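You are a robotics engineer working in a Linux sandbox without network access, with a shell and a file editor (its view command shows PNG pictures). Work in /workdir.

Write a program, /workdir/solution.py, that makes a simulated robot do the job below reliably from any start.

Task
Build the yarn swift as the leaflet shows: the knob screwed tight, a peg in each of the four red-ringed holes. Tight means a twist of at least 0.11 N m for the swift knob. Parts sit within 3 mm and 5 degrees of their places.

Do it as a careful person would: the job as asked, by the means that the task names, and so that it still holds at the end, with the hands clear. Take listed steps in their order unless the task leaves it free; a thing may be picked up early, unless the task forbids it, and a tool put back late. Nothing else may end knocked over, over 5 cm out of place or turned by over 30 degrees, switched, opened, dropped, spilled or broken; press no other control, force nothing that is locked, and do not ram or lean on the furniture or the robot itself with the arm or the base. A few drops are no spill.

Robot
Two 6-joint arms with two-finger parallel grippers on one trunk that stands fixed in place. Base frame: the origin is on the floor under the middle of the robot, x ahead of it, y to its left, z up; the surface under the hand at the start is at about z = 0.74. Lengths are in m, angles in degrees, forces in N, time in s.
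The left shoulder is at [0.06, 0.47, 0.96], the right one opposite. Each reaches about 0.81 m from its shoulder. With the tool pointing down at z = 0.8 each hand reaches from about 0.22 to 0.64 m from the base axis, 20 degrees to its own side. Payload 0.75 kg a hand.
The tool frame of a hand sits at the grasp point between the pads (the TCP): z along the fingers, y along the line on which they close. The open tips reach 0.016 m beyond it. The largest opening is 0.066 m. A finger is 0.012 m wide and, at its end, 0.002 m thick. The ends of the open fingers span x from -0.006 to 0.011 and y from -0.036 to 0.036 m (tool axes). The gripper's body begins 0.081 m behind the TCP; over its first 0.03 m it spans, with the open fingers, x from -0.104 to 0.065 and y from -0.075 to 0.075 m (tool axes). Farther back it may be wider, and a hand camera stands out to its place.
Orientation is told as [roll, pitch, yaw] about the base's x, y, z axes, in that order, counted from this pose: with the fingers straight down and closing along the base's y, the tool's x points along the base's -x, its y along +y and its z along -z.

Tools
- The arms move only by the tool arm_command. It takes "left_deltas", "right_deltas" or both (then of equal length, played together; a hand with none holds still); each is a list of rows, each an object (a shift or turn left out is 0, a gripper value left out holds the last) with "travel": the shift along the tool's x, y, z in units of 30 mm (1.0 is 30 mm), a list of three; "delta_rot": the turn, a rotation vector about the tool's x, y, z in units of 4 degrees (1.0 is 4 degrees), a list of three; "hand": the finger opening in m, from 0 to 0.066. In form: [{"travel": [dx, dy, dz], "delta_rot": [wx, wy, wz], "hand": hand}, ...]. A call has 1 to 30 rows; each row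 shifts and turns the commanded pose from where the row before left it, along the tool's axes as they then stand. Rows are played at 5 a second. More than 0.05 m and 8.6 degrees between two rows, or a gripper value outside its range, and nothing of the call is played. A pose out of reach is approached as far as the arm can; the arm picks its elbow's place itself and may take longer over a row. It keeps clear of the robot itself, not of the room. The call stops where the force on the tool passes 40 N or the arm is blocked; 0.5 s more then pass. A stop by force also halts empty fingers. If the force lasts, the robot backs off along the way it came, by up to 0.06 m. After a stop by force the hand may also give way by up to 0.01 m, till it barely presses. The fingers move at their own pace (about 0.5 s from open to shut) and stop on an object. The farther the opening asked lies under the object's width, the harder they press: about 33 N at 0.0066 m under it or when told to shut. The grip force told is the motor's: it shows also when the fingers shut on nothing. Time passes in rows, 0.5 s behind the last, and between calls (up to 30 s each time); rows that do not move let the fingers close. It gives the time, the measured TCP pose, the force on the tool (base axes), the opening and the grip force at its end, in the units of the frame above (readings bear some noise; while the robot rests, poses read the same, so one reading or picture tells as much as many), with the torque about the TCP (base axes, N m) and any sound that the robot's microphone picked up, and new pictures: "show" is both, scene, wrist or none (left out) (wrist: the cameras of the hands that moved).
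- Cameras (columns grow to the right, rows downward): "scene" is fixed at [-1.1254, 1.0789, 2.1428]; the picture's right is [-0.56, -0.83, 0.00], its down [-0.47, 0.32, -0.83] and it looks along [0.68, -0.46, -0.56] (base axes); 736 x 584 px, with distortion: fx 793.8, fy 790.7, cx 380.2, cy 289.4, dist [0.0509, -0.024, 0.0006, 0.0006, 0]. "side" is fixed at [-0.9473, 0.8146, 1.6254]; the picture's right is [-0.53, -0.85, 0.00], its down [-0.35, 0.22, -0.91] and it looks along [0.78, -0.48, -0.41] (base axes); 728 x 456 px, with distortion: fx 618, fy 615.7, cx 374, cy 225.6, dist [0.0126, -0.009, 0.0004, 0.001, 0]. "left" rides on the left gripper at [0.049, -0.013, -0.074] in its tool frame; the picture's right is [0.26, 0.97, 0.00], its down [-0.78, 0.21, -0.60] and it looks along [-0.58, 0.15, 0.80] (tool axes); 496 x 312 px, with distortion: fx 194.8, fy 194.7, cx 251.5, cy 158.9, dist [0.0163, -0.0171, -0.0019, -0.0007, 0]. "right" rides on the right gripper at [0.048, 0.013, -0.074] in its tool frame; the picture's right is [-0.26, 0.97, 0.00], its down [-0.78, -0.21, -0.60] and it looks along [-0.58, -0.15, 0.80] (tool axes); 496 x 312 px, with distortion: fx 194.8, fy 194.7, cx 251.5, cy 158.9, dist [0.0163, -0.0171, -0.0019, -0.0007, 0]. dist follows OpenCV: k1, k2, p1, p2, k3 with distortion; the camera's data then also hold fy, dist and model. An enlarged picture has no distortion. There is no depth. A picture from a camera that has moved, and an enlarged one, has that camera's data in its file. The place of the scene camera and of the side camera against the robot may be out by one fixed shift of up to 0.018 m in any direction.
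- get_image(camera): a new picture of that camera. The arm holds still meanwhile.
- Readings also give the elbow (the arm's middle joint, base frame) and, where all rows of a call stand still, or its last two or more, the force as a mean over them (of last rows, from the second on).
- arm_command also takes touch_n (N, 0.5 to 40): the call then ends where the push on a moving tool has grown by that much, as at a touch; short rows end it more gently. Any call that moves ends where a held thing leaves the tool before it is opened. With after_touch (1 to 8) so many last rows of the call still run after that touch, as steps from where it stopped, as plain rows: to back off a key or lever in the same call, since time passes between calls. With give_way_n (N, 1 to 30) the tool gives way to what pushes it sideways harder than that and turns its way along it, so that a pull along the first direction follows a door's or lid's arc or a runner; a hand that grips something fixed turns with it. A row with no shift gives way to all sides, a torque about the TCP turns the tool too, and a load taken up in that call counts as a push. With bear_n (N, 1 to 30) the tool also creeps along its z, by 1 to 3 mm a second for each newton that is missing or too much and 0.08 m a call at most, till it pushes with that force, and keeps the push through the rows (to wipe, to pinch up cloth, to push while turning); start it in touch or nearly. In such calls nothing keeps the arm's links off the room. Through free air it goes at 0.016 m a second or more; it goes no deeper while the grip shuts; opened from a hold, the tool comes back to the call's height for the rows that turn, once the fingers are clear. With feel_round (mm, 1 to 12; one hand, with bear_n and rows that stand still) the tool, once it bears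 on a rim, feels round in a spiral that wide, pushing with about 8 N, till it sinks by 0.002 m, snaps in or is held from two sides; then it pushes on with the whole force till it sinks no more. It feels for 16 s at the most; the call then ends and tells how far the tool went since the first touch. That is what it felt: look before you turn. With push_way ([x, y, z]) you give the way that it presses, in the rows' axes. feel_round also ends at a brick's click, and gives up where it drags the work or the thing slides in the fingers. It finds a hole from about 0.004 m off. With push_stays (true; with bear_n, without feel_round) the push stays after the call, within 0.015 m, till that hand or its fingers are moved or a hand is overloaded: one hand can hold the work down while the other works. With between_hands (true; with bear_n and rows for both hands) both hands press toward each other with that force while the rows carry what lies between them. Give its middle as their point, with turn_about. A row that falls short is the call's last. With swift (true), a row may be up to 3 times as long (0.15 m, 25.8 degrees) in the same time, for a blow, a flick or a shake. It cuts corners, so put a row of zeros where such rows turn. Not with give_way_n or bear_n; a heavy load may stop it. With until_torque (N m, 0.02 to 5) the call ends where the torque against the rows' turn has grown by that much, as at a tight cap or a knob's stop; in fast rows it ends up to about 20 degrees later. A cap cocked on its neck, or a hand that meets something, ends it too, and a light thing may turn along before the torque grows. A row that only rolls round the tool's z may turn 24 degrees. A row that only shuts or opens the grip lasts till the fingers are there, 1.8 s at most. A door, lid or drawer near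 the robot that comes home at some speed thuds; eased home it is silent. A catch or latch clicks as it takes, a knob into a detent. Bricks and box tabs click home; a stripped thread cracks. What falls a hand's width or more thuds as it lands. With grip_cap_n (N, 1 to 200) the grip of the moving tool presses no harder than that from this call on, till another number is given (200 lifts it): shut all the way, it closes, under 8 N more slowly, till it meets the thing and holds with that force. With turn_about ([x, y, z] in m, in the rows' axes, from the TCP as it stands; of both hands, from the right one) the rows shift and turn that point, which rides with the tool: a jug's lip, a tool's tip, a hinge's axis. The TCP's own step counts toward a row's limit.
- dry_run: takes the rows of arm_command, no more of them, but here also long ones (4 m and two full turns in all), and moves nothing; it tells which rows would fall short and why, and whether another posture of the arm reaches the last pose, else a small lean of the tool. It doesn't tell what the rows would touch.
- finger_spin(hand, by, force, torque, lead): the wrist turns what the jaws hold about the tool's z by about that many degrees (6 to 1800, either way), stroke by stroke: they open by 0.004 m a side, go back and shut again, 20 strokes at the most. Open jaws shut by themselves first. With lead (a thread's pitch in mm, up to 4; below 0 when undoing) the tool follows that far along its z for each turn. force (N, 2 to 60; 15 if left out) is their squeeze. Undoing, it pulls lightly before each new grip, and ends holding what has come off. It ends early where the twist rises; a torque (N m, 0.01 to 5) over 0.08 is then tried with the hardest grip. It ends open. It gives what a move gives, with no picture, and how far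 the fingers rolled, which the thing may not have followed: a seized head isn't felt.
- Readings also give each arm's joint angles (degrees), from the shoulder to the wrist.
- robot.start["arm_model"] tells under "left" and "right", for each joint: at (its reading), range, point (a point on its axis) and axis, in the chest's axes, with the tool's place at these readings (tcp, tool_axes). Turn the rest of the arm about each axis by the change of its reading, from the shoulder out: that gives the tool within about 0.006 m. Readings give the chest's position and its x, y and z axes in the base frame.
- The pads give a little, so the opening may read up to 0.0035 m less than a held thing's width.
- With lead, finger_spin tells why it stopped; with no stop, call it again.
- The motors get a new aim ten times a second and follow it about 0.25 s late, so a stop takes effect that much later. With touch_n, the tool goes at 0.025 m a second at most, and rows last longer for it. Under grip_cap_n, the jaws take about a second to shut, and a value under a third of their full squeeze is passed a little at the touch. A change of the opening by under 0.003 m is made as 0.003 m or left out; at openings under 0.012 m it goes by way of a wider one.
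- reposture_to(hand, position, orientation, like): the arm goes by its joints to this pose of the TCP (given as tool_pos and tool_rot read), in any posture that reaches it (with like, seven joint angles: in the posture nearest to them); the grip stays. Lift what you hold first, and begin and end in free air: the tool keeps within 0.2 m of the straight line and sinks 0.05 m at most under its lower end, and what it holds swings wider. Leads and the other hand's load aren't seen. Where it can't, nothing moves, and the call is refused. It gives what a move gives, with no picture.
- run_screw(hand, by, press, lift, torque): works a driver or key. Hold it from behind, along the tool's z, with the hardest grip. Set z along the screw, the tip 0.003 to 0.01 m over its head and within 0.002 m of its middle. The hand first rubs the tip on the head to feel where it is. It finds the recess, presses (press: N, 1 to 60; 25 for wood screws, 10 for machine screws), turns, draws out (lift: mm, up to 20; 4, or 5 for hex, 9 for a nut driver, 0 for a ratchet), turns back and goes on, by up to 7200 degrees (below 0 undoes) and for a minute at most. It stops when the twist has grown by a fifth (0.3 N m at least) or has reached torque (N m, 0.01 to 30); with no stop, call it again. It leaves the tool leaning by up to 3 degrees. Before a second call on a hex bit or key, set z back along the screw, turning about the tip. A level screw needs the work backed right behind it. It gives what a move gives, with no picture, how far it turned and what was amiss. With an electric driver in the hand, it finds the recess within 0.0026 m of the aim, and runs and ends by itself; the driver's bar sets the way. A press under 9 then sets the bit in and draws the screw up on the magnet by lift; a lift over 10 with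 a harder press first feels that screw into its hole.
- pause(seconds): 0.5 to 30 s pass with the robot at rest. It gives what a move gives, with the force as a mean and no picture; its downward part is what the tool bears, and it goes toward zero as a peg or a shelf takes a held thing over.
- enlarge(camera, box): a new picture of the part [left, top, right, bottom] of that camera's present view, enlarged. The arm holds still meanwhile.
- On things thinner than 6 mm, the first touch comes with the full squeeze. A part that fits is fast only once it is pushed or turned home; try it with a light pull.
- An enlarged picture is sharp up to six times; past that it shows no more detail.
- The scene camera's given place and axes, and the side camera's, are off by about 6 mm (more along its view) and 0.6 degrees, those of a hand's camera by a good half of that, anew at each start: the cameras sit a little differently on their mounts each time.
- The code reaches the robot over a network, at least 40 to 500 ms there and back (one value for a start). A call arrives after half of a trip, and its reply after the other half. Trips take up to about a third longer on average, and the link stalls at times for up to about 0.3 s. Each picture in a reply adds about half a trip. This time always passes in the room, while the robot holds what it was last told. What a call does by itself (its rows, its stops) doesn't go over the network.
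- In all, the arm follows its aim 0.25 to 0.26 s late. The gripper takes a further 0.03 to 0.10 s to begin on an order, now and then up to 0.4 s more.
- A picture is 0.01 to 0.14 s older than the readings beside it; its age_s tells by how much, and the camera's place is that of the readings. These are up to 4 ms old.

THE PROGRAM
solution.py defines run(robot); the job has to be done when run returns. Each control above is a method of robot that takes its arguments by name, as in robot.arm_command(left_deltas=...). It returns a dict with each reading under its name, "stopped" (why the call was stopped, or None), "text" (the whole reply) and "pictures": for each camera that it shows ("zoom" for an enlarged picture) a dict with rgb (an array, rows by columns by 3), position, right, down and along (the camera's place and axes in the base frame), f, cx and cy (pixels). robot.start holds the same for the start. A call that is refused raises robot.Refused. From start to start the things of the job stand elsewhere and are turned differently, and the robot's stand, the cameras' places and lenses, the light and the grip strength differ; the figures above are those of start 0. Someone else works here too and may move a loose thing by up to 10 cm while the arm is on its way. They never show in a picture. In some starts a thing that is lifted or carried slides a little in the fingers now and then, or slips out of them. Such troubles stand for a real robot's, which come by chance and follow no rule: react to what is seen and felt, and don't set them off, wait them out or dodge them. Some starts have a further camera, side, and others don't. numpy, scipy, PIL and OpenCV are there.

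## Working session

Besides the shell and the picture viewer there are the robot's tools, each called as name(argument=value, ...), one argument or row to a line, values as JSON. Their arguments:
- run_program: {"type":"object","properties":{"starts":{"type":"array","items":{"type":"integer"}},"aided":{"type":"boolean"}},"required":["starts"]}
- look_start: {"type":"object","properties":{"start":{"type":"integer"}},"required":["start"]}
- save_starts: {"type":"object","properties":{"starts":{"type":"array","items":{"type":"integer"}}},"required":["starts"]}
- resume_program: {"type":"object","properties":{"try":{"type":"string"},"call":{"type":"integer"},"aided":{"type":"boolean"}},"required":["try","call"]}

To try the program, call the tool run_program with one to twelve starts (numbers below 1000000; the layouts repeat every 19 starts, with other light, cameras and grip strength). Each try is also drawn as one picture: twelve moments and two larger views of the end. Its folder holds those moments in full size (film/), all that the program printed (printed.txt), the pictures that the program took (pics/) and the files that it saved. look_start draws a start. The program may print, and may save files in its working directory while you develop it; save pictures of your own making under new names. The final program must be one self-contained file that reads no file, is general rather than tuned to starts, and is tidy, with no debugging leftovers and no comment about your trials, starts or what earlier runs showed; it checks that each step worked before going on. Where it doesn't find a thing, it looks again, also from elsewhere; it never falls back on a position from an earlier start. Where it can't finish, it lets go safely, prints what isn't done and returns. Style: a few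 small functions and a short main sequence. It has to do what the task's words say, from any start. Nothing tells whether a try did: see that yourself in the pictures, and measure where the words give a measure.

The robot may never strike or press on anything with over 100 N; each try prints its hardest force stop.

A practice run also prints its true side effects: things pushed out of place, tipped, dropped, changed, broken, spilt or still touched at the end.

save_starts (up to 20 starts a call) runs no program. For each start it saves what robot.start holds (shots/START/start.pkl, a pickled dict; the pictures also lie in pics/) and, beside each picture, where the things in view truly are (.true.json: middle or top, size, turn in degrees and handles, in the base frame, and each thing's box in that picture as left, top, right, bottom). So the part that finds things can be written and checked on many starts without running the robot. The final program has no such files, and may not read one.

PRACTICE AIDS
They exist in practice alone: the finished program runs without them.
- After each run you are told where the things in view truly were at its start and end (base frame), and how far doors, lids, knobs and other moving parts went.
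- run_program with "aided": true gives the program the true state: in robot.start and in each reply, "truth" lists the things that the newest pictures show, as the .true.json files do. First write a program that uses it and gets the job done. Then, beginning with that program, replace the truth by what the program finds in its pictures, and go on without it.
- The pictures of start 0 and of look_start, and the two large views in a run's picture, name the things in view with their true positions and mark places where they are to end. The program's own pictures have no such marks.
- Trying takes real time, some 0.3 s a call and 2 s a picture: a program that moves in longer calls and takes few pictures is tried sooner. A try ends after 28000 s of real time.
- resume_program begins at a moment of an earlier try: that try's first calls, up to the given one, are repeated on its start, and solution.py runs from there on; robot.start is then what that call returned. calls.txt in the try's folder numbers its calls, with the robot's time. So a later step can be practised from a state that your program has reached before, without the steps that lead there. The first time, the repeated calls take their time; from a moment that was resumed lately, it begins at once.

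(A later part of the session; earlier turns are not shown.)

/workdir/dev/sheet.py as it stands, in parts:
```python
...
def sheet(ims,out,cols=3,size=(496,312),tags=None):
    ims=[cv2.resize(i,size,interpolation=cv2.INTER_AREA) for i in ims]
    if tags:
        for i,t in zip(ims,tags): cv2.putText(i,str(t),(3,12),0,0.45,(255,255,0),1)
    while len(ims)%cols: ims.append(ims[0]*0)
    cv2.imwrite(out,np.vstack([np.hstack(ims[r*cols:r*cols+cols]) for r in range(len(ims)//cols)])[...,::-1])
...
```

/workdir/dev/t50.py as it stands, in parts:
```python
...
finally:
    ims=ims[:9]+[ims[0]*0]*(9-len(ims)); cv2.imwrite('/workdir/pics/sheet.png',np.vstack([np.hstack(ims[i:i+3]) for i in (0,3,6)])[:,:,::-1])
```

run_program(
  starts=[120,121,122,123,124,125,126,127,128,129,130,131],
)

```text
start 120: the program ran to its end; ended at 1708 s after 904 calls; force stops 0; side effects: none; picture: runs/058_start120/film.png
truly, at the start (base frame, m): swift foot middle [0.515, 0.048, 0.775], turned -54.0 degrees; bearing collar middle [0.515, -0.204, 0.75], turned 86.0 degrees; pale swift arm middle [0.582, 0.36, 0.754], turned -6.0 degrees; dark swift arm middle [0.588, 0.426, 0.754], turned -6.0 degrees; yarn peg middle [0.441, -0.391, 0.803], turned -84.0 degrees; yarn peg middle [0.5, -0.385, 0.803], turned -84.0 degrees; yarn peg middle [0.56, -0.378, 0.803], turned -84.0 degrees; yarn peg middle [0.619, -0.371, 0.803], turned -84.0 degrees; swift knob middle [0.483, -0.289, 0.757], turned 35.0 degrees; peg tray middle [0.526, -0.346, 0.752], turned -84.0 degrees
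truly, at the end (base frame, m): swift foot middle [0.42, -0.028, 0.775], turned -38.0 degrees; bearing collar middle [0.421, -0.028, 0.772], turned -106.0 degrees; pale swift arm middle [0.42, -0.028, 0.79], turned 51.0 degrees; dark swift arm middle [0.42, -0.028, 0.79], turned -38.0 degrees; yarn peg middle [0.538, -0.12, 0.837], turned -6.0 degrees; yarn peg middle [0.514, 0.088, 0.837], turned 84.0 degrees; yarn peg middle [0.301, 0.064, 0.837], turned 176.0 degrees; yarn peg middle [0.325, -0.145, 0.837], turned -118.0 degrees; swift knob middle [0.42, -0.028, 0.811], turned -17.0 degrees; pink napkin middle [0.455, 0.731, 0.76], its own corners [[0.452, 0.719, 0.74], [0.441, 0.677, 0.741], [0.515, 0.674, 0.741], [0.478, 0.806, 0.741]], 20% lying open; peg tray middle [0.528, -0.347, 0.752], turned -83.0 degrees; long tray middle [0.585, 0.392, 0.745], turned -96.0 degrees
Trouble: the collar is not where it was.

start 121: the program ran to its end; ended at 1577 s after 892 calls; force stops 0; side effects: none; picture: runs/058_start121/film.png
truly, at the start (base frame, m): swift foot middle [0.349, 0.111, 0.775], turned -53.0 degrees; bearing collar middle [0.394, -0.277, 0.756], turned -44.0 degrees; pale swift arm middle [0.429, 0.39, 0.754], turned 3.0 degrees; dark swift arm middle [0.425, 0.456, 0.754], turned 3.0 degrees; yarn peg middle [0.289, -0.381, 0.803], turned -84.0 degrees; yarn peg middle [0.349, -0.374, 0.803], turned -84.0 degrees; yarn peg middle [0.409, -0.368, 0.803], turned -84.0 degrees; yarn peg middle [0.468, -0.361, 0.803], turned -84.0 degrees; swift knob middle [0.321, -0.16, 0.751], turned 101.0 degrees; peg tray middle [0.375, -0.336, 0.752], turned -84.0 degrees; leaflet middle [0.756, 0.102, 0.873], turned -86.0 degrees
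truly, at the end (base frame, m): swift foot middle [0.412, -0.025, 0.775], turned -57.0 degrees; bearing collar middle [0.412, -0.025, 0.772], turned 88.0 degrees; pale swift arm middle [0.412, -0.025, 0.79], turned 30.0 degrees; dark swift arm middle [0.412, -0.025, 0.79], turned -59.0 degrees; yarn peg middle [0.49, -0.153, 0.837], turned -25.0 degrees; yarn peg middle [0.541, 0.051, 0.837], turned 64.0 degrees; yarn peg middle [0.334, 0.103, 0.837], turned 155.0 degrees; yarn peg middle [0.283, -0.101, 0.837], turned -161.0 degrees; swift knob middle [0.412, -0.025, 0.811], turned 89.0 degrees; long tray middle [0.427, 0.423, 0.745], turned -87.0 degrees; peg tray middle [0.38, -0.337, 0.752], turned -83.0 degrees; yellow napkin middle [0.495, 0.738, 0.754], its own corners [[0.555, 0.829, 0.752], [0.506, 0.774, 0.741], [0.424, 0.628, 0.742], [0.468, 0.803, 0.741]], 29% lying open

start 122: the program ran to its end; ended at 1630 s after 990 calls; force stops 0; side effects: none; picture: runs/058_start122/film.png
truly, at the start (base frame, m): swift foot middle [0.383, 0.044, 0.775], turned -79.0 degrees; bearing collar middle [0.432, -0.414, 0.756], turned -145.0 degrees; pale swift arm middle [0.495, 0.274, 0.754], turned 0.0 degrees; dark swift arm middle [0.495, 0.34, 0.754], turned 0.0 degrees; yarn peg middle [0.339, -0.483, 0.803], turned -84.0 degrees; yarn peg middle [0.399, -0.477, 0.803], turned -84.0 degrees; yarn peg middle [0.458, -0.472, 0.803], turned -84.0 degrees; yarn peg middle [0.518, -0.466, 0.803], turned -84.0 degrees; swift knob middle [0.475, -0.304, 0.751], turned -76.0 degrees; peg tray middle [0.425, -0.44, 0.752], turned -84.0 degrees; long tray middle [0.495, 0.307, 0.745], turned -90.0 degrees
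truly, at the end (base frame, m): swift foot middle [0.41, -0.027, 0.775], turned -58.0 degrees; bearing collar middle [0.411, -0.027, 0.772], turned 133.0 degrees; pale swift arm middle [0.41, -0.027, 0.79], turned 33.0 degrees; dark swift arm middle [0.41, -0.027, 0.79], turned -57.0 degrees; yarn peg middle [0.492, -0.153, 0.837], turned -23.0 degrees; yarn peg middle [0.536, 0.055, 0.837], turned 67.0 degrees; yarn peg middle [0.329, 0.099, 0.837], turned 157.0 degrees; yarn peg middle [0.285, -0.109, 0.837], turned -170.0 degrees; swift knob middle [0.41, -0.027, 0.811], turned -71.0 degrees; peg tray middle [0.43, -0.439, 0.752], turned -84.0 degrees; yellow napkin middle [0.544, 0.638, 0.754], its own corners [[0.605, 0.729, 0.752], [0.556, 0.674, 0.741], [0.474, 0.529, 0.742], [0.518, 0.703, 0.741]], 29% lying open; long tray middle [0.495, 0.307, 0.745], turned -90.0 degrees
Trouble: the left arm stopped in row 4 (left hand): the held thing left the tool; the commanded pose is now the measured one.
Trouble: the left arm stopped in row 8 (left hand): the held thing left the tool; the commanded pose is now the measured one.

start 123: the program ran to its end; ended at 1598 s after 830 calls; force stops 0; side effects: none; picture: runs/058_start123/film.png
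truly, at the start (base frame, m): swift foot middle [0.532, -0.033, 0.775], turned -83.0 degrees; bearing collar middle [0.476, -0.287, 0.75], turned 37.0 degrees; pale swift arm middle [0.582, 0.282, 0.754], turned 10.0 degrees; dark swift arm middle [0.57, 0.347, 0.754], turned 10.0 degrees; yarn peg middle [0.414, -0.436, 0.803], turned -88.0 degrees; yarn peg middle [0.474, -0.434, 0.803], turned -88.0 degrees; yarn peg middle [0.534, -0.432, 0.803], turned -88.0 degrees; yarn peg middle [0.594, -0.43, 0.803], turned -88.0 degrees; swift knob middle [0.572, -0.262, 0.751], turned 175.0 degrees; peg tray middle [0.503, -0.398, 0.752], turned -88.0 degrees
truly, at the end (base frame, m): swift foot middle [0.427, -0.027, 0.775], turned 129.0 degrees; bearing collar middle [0.428, -0.027, 0.772], turned 56.0 degrees; pale swift arm middle [0.427, -0.027, 0.79], turned -50.0 degrees; dark swift arm middle [0.427, -0.027, 0.79], turned -141.0 degrees; yarn peg middle [0.524, -0.141, 0.837], turned -16.0 degrees; yarn peg middle [0.543, 0.069, 0.837], turned 78.0 degrees; yarn peg middle [0.33, 0.088, 0.837], turned 166.0 degrees; yarn peg middle [0.311, -0.122, 0.837], turned -145.0 degrees; swift knob middle [0.427, -0.027, 0.811], turned 97.0 degrees; pink napkin middle [0.455, 0.681, 0.76], its own corners [[0.452, 0.669, 0.74], [0.441, 0.627, 0.741], [0.515, 0.624, 0.741], [0.478, 0.756, 0.741]], 20% lying open; peg tray middle [0.507, -0.399, 0.752], turned -88.0 degrees; yellow napkin middle [0.645, 0.638, 0.754], its own corners [[0.705, 0.728, 0.752], [0.656, 0.674, 0.741], [0.574, 0.528, 0.742], [0.618, 0.703, 0.741]], 29% lying open

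start 124: the program ran to its end; ended at 1490 s after 910 calls; force stops 0; side effects: none; picture: runs/058_start124/film.png
truly, at the start (base frame, m): swift foot middle [0.383, 0.112, 0.775], turned 100.0 degrees; bearing collar middle [0.331, -0.275, 0.756], turned 14.0 degrees; pale swift arm middle [0.434, 0.374, 0.754], turned -8.0 degrees; dark swift arm middle [0.443, 0.439, 0.754], turned -8.0 degrees; yarn peg middle [0.274, -0.366, 0.803], turned -96.0 degrees; yarn peg middle [0.334, -0.371, 0.803], turned -96.0 degrees; yarn peg middle [0.394, -0.377, 0.803], turned -96.0 degrees; yarn peg middle [0.454, -0.383, 0.803], turned -96.0 degrees; swift knob middle [0.341, -0.184, 0.751], turned 42.0 degrees; peg tray middle [0.367, -0.34, 0.752], turned -96.0 degrees; leaflet middle [0.744, -0.012, 0.873], turned -103.0 degrees
truly, at the end (base frame, m): swift foot middle [0.419, -0.035, 0.775], turned 52.0 degrees; bearing collar middle [0.42, -0.035, 0.772], turned -2.0 degrees; pale swift arm middle [0.42, -0.035, 0.79], turned 143.0 degrees; dark swift arm middle [0.419, -0.035, 0.79], turned 53.0 degrees; yarn peg middle [0.54, -0.125, 0.837], turned -2.0 degrees; yarn peg middle [0.509, 0.085, 0.837], turned 93.0 degrees; yarn peg middle [0.299, 0.055, 0.837], turned 179.0 degrees; yarn peg middle [0.329, -0.155, 0.837], turned -132.0 degrees; swift knob middle [0.419, -0.035, 0.811], turned 29.0 degrees; peg tray middle [0.366, -0.339, 0.752], turned -96.0 degrees; long tray middle [0.438, 0.406, 0.745], turned -98.0 degrees; pink napkin middle [0.305, 0.781, 0.76], its own corners [[0.302, 0.769, 0.74], [0.291, 0.728, 0.741], [0.365, 0.724, 0.741], [0.328, 0.856, 0.741]], 20% lying open; yellow napkin middle [0.495, 0.738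, 0.754], its own corners [[0.555, 0.829, 0.752], [0.506, 0.774, 0.741], [0.424, 0.628, 0.742], [0.468, 0.803, 0.741]], 29% lying open
Trouble: the collar is not where it was.

start 125: the program ran to its end; ended at 1490 s after 898 calls; force stops 0; side effects: none; picture: runs/058_start125/film.png
truly, at the start (base frame, m): swift foot middle [0.439, 0.066, 0.775], turned 76.0 degrees; bearing collar middle [0.335, -0.347, 0.756], turned -47.0 degrees; pale swift arm middle [0.48, 0.311, 0.754], turned 1.0 degrees; dark swift arm middle [0.478, 0.377, 0.754], turned 1.0 degrees; yarn peg middle [0.316, -0.403, 0.803], turned -99.0 degrees; yarn peg middle [0.375, -0.413, 0.803], turned -99.0 degrees; yarn peg middle [0.434, -0.423, 0.803], turned -99.0 degrees; yarn peg middle [0.494, -0.433, 0.803], turned -99.0 degrees; swift knob middle [0.324, -0.211, 0.751], turned 174.0 degrees; peg tray middle [0.411, -0.383, 0.752], turned -99.0 degrees
truly, at the end (base frame, m): swift foot middle [0.419, -0.029, 0.775], turned -61.0 degrees; bearing collar middle [0.419, -0.029, 0.772], turned -84.0 degrees; pale swift arm middle [0.418, -0.029, 0.79], turned 119.0 degrees; dark swift arm middle [0.418, -0.029, 0.79], turned 28.0 degrees; yarn peg middle [0.49, -0.161, 0.837], turned -28.0 degrees; yarn peg middle [0.551, 0.041, 0.837], turned 61.0 degrees; yarn peg middle [0.346, 0.102, 0.837], turned 154.0 degrees; yarn peg middle [0.286, -0.1, 0.837], turned -154.0 degrees; swift knob middle [0.419, -0.029, 0.811], turned 99.0 degrees; peg tray middle [0.411, -0.383, 0.752], turned -99.0 degrees; long tray middle [0.479, 0.343, 0.745], turned -89.0 degrees
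Trouble: the foot has moved or gone out of sight.

start 126: the program ran to its end; ended at 1423 s after 836 calls; force stops 0; side effects: none; picture: runs/058_start126/film.png
truly, at the start (base frame, m): swift foot middle [0.424, -0.012, 0.775], turned -54.0 degrees; bearing collar middle [0.415, -0.248, 0.75], turned -120.0 degrees; pale swift arm middle [0.484, 0.352, 0.754], turned 6.0 degrees; dark swift arm middle [0.478, 0.418, 0.754], turned 6.0 degrees; yarn peg middle [0.32, -0.425, 0.803], turned -94.0 degrees; yarn peg middle [0.379, -0.429, 0.803], turned -94.0 degrees; yarn peg middle [0.439, -0.433, 0.803], turned -94.0 degrees; yarn peg middle [0.499, -0.437, 0.803], turned -94.0 degrees; swift knob middle [0.325, -0.346, 0.757], turned -66.0 degrees; peg tray middle [0.412, -0.396, 0.752], turned -94.0 degrees; long tray middle [0.481, 0.385, 0.745], turned -84.0 degrees
truly, at the end (base frame, m): swift foot middle [0.425, -0.029, 0.775], turned 120.0 degrees; bearing collar middle [0.425, -0.028, 0.772], turned -145.0 degrees; pale swift arm middle [0.425, -0.029, 0.79], turned -150.0 degrees; dark swift arm middle [0.425, -0.029, 0.79], turned 120.0 degrees; yarn peg middle [0.499, -0.159, 0.837], turned -28.0 degrees; yarn peg middle [0.556, 0.045, 0.837], turned 64.0 degrees; yarn peg middle [0.35, 0.102, 0.837], turned 153.0 degrees; yarn peg middle [0.295, -0.103, 0.837], turned -144.0 degrees; swift knob middle [0.425, -0.029, 0.811], turned 100.0 degrees; pink napkin middle [0.355, 0.731, 0.76], its own corners [[0.352, 0.719, 0.74], [0.341, 0.678, 0.741], [0.415, 0.674, 0.741], [0.378, 0.806, 0.741]], 20% lying open; peg tray middle [0.417, -0.397, 0.752], turned -94.0 degrees; long tray middle [0.481, 0.385, 0.745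], turned -84.0 degrees; yellow napkin middle [0.545, 0.688, 0.754], its own corners [[0.605, 0.779, 0.752], [0.556, 0.724, 0.741], [0.474, 0.578, 0.742], [0.518, 0.753, 0.741]], 29% lying open

start 127: the program ran to its end; ended at 1711 s after 1002 calls; force stops 0; side effects: none; picture: runs/058_start127/film.png
truly, at the start (base frame, m): swift foot middle [0.387, 0.078, 0.775], turned 104.0 degrees; bearing collar middle [0.29, -0.231, 0.75], turned 61.0 degrees; pale swift arm middle [0.445, 0.336, 0.754], turned 4.0 degrees; dark swift arm middle [0.441, 0.402, 0.754], turned 4.0 degrees; yarn peg middle [0.287, -0.44, 0.803], turned -84.0 degrees; yarn peg middle [0.347, -0.433, 0.803], turned -84.0 degrees; yarn peg middle [0.406, -0.427, 0.803], turned -84.0 degrees; yarn peg middle [0.466, -0.421, 0.803], turned -84.0 degrees; swift knob middle [0.39, -0.223, 0.751], turned 71.0 degrees; peg tray middle [0.373, -0.395, 0.752], turned -84.0 degrees; long tray middle [0.443, 0.369, 0.745], turned -86.0 degrees
truly, at the end (base frame, m): swift foot middle [0.419, -0.027, 0.775], turned -51.0 degrees; bearing collar middle [0.42, -0.027, 0.772], turned 76.0 degrees; pale swift arm middle [0.419, -0.026, 0.79], turned -142.0 degrees; dark swift arm middle [0.419, -0.026, 0.79], turned 129.0 degrees; yarn peg middle [0.513, -0.143, 0.837], turned -19.0 degrees; yarn peg middle [0.538, 0.066, 0.837], turned 77.0 degrees; yarn peg middle [0.325, 0.091, 0.837], turned 162.0 degrees; yarn peg middle [0.301, -0.119, 0.837], turned -155.0 degrees; swift knob middle [0.419, -0.027, 0.811], turned -142.0 degrees; peg tray middle [0.375, -0.395, 0.752], turned -84.0 degrees; pink napkin middle [0.305, 0.731, 0.76], its own corners [[0.302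, 0.719, 0.74], [0.291, 0.678, 0.741], [0.365, 0.674, 0.741], [0.328, 0.806, 0.741]], 20% lying open; long tray middle [0.443, 0.369, 0.745], turned -86.0 degrees; yellow napkin middle [0.494, 0.688, 0.754], its own corners [[0.555, 0.779, 0.752], [0.506, 0.724, 0.741], [0.424, 0.579, 0.742], [0.468, 0.753, 0.741]], 29% lying open
Trouble: the knob is not where it was.

start 128: the program ran to its end; ended at 1605 s after 863 calls; force stops 0; side effects: none; picture: runs/058_start128/film.png
truly, at the start (base frame, m): swift foot middle [0.501, 0.08, 0.775], turned 167.0 degrees; bearing collar middle [0.451, -0.319, 0.756], turned 63.0 degrees; pale swift arm middle [0.57, 0.406, 0.754], turned -12.0 degrees; dark swift arm middle [0.583, 0.47, 0.754], turned -12.0 degrees; yarn peg middle [0.436, -0.396, 0.803], turned -86.0 degrees; yarn peg middle [0.496, -0.392, 0.803], turned -86.0 degrees; yarn peg middle [0.556, -0.388, 0.803], turned -86.0 degrees; yarn peg middle [0.615, -0.384, 0.803], turned -86.0 degrees; swift knob middle [0.515, -0.333, 0.757], turned -149.0 degrees; peg tray middle [0.523, -0.355, 0.752], turned -86.0 degrees; long tray middle [0.577, 0.438, 0.745], turned -102.0 degrees
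truly, at the end (base frame, m): swift foot middle [0.421, -0.025, 0.775], turned 104.0 degrees; bearing collar middle [0.421, -0.025, 0.772], turned -25.0 degrees; pale swift arm middle [0.421, -0.024, 0.79], turned 16.0 degrees; dark swift arm middle [0.421, -0.024, 0.79], turned -74.0 degrees; yarn peg middle [0.462, -0.169, 0.837], turned -40.0 degrees; yarn peg middle [0.565, 0.018, 0.837], turned 52.0 degrees; yarn peg middle [0.38, 0.12, 0.837], turned 139.0 degrees; yarn peg middle [0.277, -0.066, 0.837], turned -167.0 degrees; swift knob middle [0.421, -0.025, 0.811], turned -70.0 degrees; pink napkin middle [0.455, 0.781, 0.76], its own corners [[0.452, 0.769, 0.74], [0.441, 0.727, 0.741], [0.515, 0.724, 0.741], [0.478, 0.856, 0.741]], 20% lying open; peg tray middle [0.529, -0.355, 0.752], turned -86.0 degrees; long tray middle [0.577, 0.438, 0.745], turned -102.0 degrees
Trouble: the fingers have missed.

start 129: the program ran to its end; ended at 1406 s after 854 calls; force stops 0; side effects: none; picture: runs/058_start129/film.png
truly, at the start (base frame, m): swift foot middle [0.521, 0.031, 0.775], turned 170.0 degrees; bearing collar middle [0.395, -0.243, 0.75], turned 74.0 degrees; pale swift arm middle [0.521, 0.35, 0.754], turned -2.0 degrees; dark swift arm middle [0.524, 0.416, 0.754], turned -2.0 degrees; yarn peg middle [0.372, -0.431, 0.803], turned -90.0 degrees; yarn peg middle [0.432, -0.431, 0.803], turned -90.0 degrees; yarn peg middle [0.492, -0.431, 0.803], turned -90.0 degrees; yarn peg middle [0.552, -0.431, 0.803], turned -90.0 degrees; swift knob middle [0.452, -0.251, 0.751], turned 66.0 degrees; peg tray middle [0.461, -0.396, 0.752], turned -90.0 degrees
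truly, at the end (base frame, m): swift foot middle [0.416, -0.031, 0.775], turned 22.0 degrees; bearing collar middle [0.416, -0.031, 0.772], turned 111.0 degrees; pale swift arm middle [0.416, -0.031, 0.79], turned -69.0 degrees; dark swift arm middle [0.416, -0.031, 0.79], turned -159.0 degrees; yarn peg middle [0.471, -0.17, 0.837], turned -35.0 degrees; yarn peg middle [0.556, 0.024, 0.837], turned 55.0 degrees; yarn peg middle [0.361, 0.109, 0.837], turned 145.0 degrees; yarn peg middle [0.276, -0.086, 0.837], turned -169.0 degrees; swift knob middle [0.416, -0.031, 0.811], turned -30.0 degrees; pink napkin middle [0.405, 0.731, 0.76], its own corners [[0.402, 0.719, 0.74], [0.391, 0.678, 0.741], [0.465, 0.674, 0.741], [0.428, 0.806, 0.741]], 20% lying open; peg tray middle [0.464, -0.396, 0.752], turned -90.0 degrees; long tray middle [0.522, 0.383, 0.745], turned -93.0 degrees; yellow napkin middle [0.594, 0.688, 0.754], its own corners [[0.655, 0.779, 0.752], [0.606, 0.724, 0.741], [0.524, 0.579, 0.742], [0.568, 0.753, 0.741]], 29% lying open

start 130: the program ran to its end; ended at 1528 s after 849 calls; force stops 0; side effects: none; picture: runs/058_start130/film.png
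truly, at the start (base frame, m): swift foot middle [0.49, 0.005, 0.775], turned 92.0 degrees; bearing collar middle [0.481, -0.321, 0.756], turned 113.0 degrees; pale swift arm middle [0.55, 0.309, 0.754], turned 5.0 degrees; dark swift arm middle [0.544, 0.374, 0.754], turned 5.0 degrees; yarn peg middle [0.395, -0.412, 0.803], turned -93.0 degrees; yarn peg middle [0.455, -0.415, 0.803], turned -93.0 degrees; yarn peg middle [0.515, -0.418, 0.803], turned -93.0 degrees; yarn peg middle [0.575, -0.42, 0.803], turned -93.0 degrees; swift knob middle [0.368, -0.222, 0.751], turned -80.0 degrees; peg tray middle [0.486, -0.381, 0.752], turned -93.0 degrees; long tray middle [0.547, 0.342, 0.745], turned -85.0 degrees
truly, at the end (base frame, m): swift foot middle [0.415, -0.025, 0.775], turned -64.0 degrees; bearing collar middle [0.415, -0.025, 0.772], turned 126.0 degrees; pale swift arm middle [0.415, -0.025, 0.79], turned -64.0 degrees; dark swift arm middle [0.415, -0.025, 0.79], turned -154.0 degrees; yarn peg middle [0.481, -0.16, 0.837], turned -30.0 degrees; yarn peg middle [0.55, 0.041, 0.837], turned 62.0 degrees; yarn peg middle [0.349, 0.11, 0.837], turned 153.0 degrees; yarn peg middle [0.28, -0.09, 0.837], turned -157.0 degrees; swift knob middle [0.415, -0.025, 0.811], turned 172.0 degrees; peg tray middle [0.488, -0.382, 0.752], turned -92.0 degrees; long tray middle [0.547, 0.342, 0.745], turned -85.0 degrees
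Trouble: the foot has moved or gone out of sight.

start 131: the program ran to its end; ended at 1513 s after 884 calls; force stops 0; side effects: none; picture: runs/058_start131/film.png
truly, at the start (base frame, m): swift foot middle [0.467, -0.004, 0.775], turned 86.0 degrees; bearing collar middle [0.446, -0.324, 0.756], turned 29.0 degrees; pale swift arm middle [0.497, 0.375, 0.754], turned 10.0 degrees; dark swift arm middle [0.486, 0.44, 0.754], turned 10.0 degrees; yarn peg middle [0.33, -0.389, 0.803], turned -81.0 degrees; yarn peg middle [0.389, -0.379, 0.803], turned -81.0 degrees; yarn peg middle [0.449, -0.369, 0.803], turned -81.0 degrees; yarn peg middle [0.508, -0.359, 0.803], turned -81.0 degrees; swift knob middle [0.303, -0.317, 0.757], turned 26.0 degrees; peg tray middle [0.413, -0.339, 0.752], turned -81.0 degrees
truly, at the end (base frame, m): swift foot middle [0.41, -0.032, 0.775], turned 44.0 degrees; bearing collar middle [0.41, -0.032, 0.772], turned -4.0 degrees; pale swift arm middle [0.41, -0.032, 0.79], turned 44.0 degrees; dark swift arm middle [0.41, -0.032, 0.79], turned -45.0 degrees; yarn peg middle [0.516, -0.138, 0.837], turned -12.0 degrees; yarn peg middle [0.518, 0.073, 0.837], turned 78.0 degrees; yarn peg middle [0.304, 0.075, 0.837], turned 169.0 degrees; yarn peg middle [0.302, -0.136, 0.837], turned -132.0 degrees; swift knob middle [0.41, -0.032, 0.811], turned 54.0 degrees; pink napkin middle [0.355, 0.781, 0.76], its own corners [[0.352, 0.769, 0.74], [0.341, 0.728, 0.741], [0.415, 0.724, 0.741], [0.378, 0.856, 0.741]], 20% lying open; peg tray middle [0.415, -0.339, 0.752], turned -80.0 degrees; long tray middle [0.492, 0.408, 0.745], turned -80.0 degrees; yellow napkin middle [0.545, 0.738, 0.754], its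 own corners [[0.605, 0.829, 0.752], [0.556, 0.774, 0.741], [0.474, 0.628, 0.742], [0.518, 0.803, 0.741]], 29% lying open
Trouble: the left arm stopped in row 5 (left hand): the held thing left the tool; the commanded pose is now the measured one.
```

```bash
cd /workdir
cmp solution.py runs/058_start131/solution.py && echo same file
python3 - <<'EOF'
import cv2,glob,numpy as np
ims=[]
for s in range(120,132):
    f=sorted(glob.glob(f'/workdir/runs/058_start{s}/film/*.png'))[-1]; im=cv2.imread(f); h,w=im.shape[:2]
    im=cv2.resize(im[int(.17*h):int(.67*h),int(.4*w):int(.9*w)],(250,200),interpolation=cv2.INTER_AREA); cv2.putText(im,str(s),(4,16),0,0.55,(0,0,255),2); ims.append(im)
cv2.imwrite('/workdir/pics/sheet.png',np.vstack([np.hstack(ims[i:i+4]) for i in (0,4,8)]))
EOF
for s in 120 122 124 125 127 128 130 131; do echo -n "$s: "; grep "reposture" runs/058_start$s/calls.txt | awk '{printf "%d ", $2}' | cut -c1-70; echo; done | grep .
```

```text
same file
120: 1 4 5 98 99 177 178 352 353 477 623 624 824 1031 1187 1345 1510 1684 1
122: 1 3 4 87 88 260 261 331 331 397 397 505 635 636 708 897 1087 1270 1418
124: 1 4 4 107 108 179 180 329 330 434 553 553 620 836 1013 1163 1289 1469 
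125: 1 4 4 89 90 136 137 328 329 436 568 569 633 841 1030 1175 1323 1469 14
127: 1 4 4 93 94 275 276 380 500 501 686 800 801 1008 1212 1372 1534 1690 1
128: 2 4 5 99 100 275 276 388 534 535 608 684 685 922 1080 1240 1407 1580 1
130: 1 4 4 53 54 156 157 317 318 432 558 559 631 915 1052 1207 1359 1504 15
131: 1 4 4 93 93 243 243 359 421 422 567 568 638 884 1026 1187 1330 1491 15
```

View /workdir/pics/sheet.png

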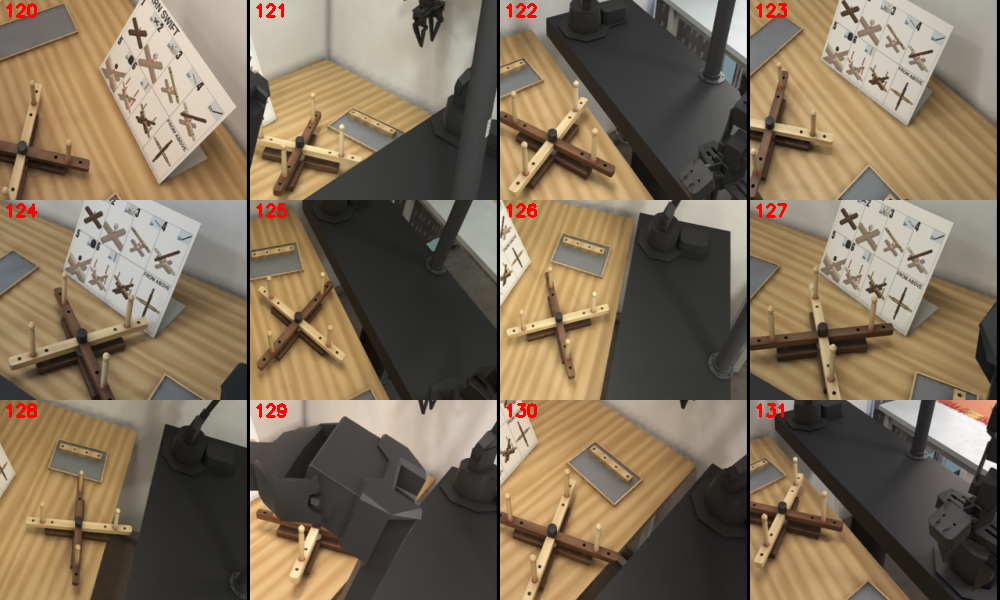

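save_starts(
  starts=[125,130],
)

```text
shots/125: start.pkl, pics/000_scene.true.json, pics/000_right.true.json, pics/000_left.true.json, pics/000_side.true.json
shots/130: start.pkl, pics/000_scene.true.json, pics/000_right.true.json, pics/000_left.true.json, pics/000_side.true.json
```

```bash
cd /workdir; python3 dev/t50.py 058_start125 right 1 90 2>&1 | grep -v cost | cut -c1-60 | head -10; python3 dev/t50.py 058_start130 left 1 30 2>&1 | grep -v cost | cut -c1-60 | head -10
python3 - <<'EOF'
import cv2,glob,numpy as np
L=[l.split() for l in open('/workdir/runs/058_start128/calls.txt')]
ts=[float(l[1]) for l in L if l[3]=='get_image']
fs=sorted(f for f in glob.glob('/workdir/runs/058_start128/pics/*.png') if '/000_' not in f)
print(len(ts),len(fs)); sel=[(t,f) for t,f in zip(ts,fs) if 608<t<740]; print([round(t) for t,f in sel])
first=[x for x in sel if x[0]<684]; again=[x for x in sel if x[0]>684]; ims=[]
for t,f in [first[1],first[-1],again[1],again[2]]:
    im=cv2.resize(cv2.imread(f),None,fx=0.6,fy=0.6,interpolation=cv2.INTER_AREA); cv2.putText(im,f'{t:.0f}s',(4,16),0,0.55,(0,0,255),2); ims.append(im)
cv2.imwrite('/workdir/pics/sheet.png',np.hstack(ims))
EOF
```

```text
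063_right.png 0.87 0.98 [436.  -28.6 738.1] yaw 57.4 tilt [-
065_right.png 0.76 0.95 [428.7 -26.6 739.4] yaw 56.7 tilt [-
068_right.png 0.26 0.37 [430.5  17.1 739.9] yaw 56.8 tilt [-
070_right.png 0.31 0.36 [422.5   8.4 740.2] yaw 57.0 tilt [-
073_right.png 0.3 0.9 [445.7  38.6 740.1] yaw 56.8 tilt [-0.
075_right.png 0.2 0.42 [452.5  28.5 747.2] yaw 56.9 tilt [5.
078_right.png 0.18 0.24 [426.7  14.1 744.7] yaw 56.0 tilt [ 
080_right.png 0.25 0.88 [446.6  40.5 741.9] yaw 57.0 tilt [0
083_right.png 0.27 0.58 [445.9  36.9 741.3] yaw 56.2 tilt [-
TROUBLE the foot has moved or gone out of sight
006_left.png 0.81 0.96 [486.1  12.9 742.2] yaw 4.3 tilt [ 0.
008_left.png 0.77 0.95 [488.5   8.5 739. ] yaw 3.9 tilt [0. 
011_left.png 0.18 0.21 [527.9  -5.7 738.5] yaw 1.2 tilt [ 0.
013_left.png 0.25 0.23 [454.2  -6.6 737.5] yaw 1.0 tilt [ 0.
016_left.png 0.16 0.18 [471.  -10.6 739.1] yaw 0.8 tilt [ 0.
018_left.png 0.15 0.19 [450.5 -12.9 740.9] yaw 1.4 tilt [-1.
021_left.png 0.17 0.26 [460.6 -12.4 743.2] yaw 1.4 tilt [-1.
023_left.png 0.18 0.17 [506.  -12.5 737.2] yaw -0.1 tilt [ 2
026_left.png 0.18 0.3 [445.8 -10.4 737.5] yaw 0.7 tilt [ 0.3
TROUBLE the foot has moved or gone out of sight
94 94
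[614, 621, 626, 631, 641, 692, 698, 701, 705, 711, 716, 726]
```

View /workdir/pics/sheet.png

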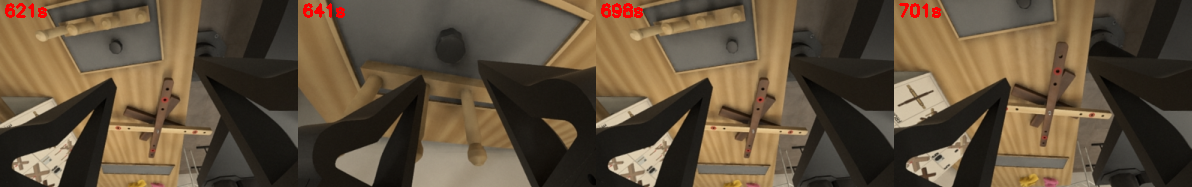

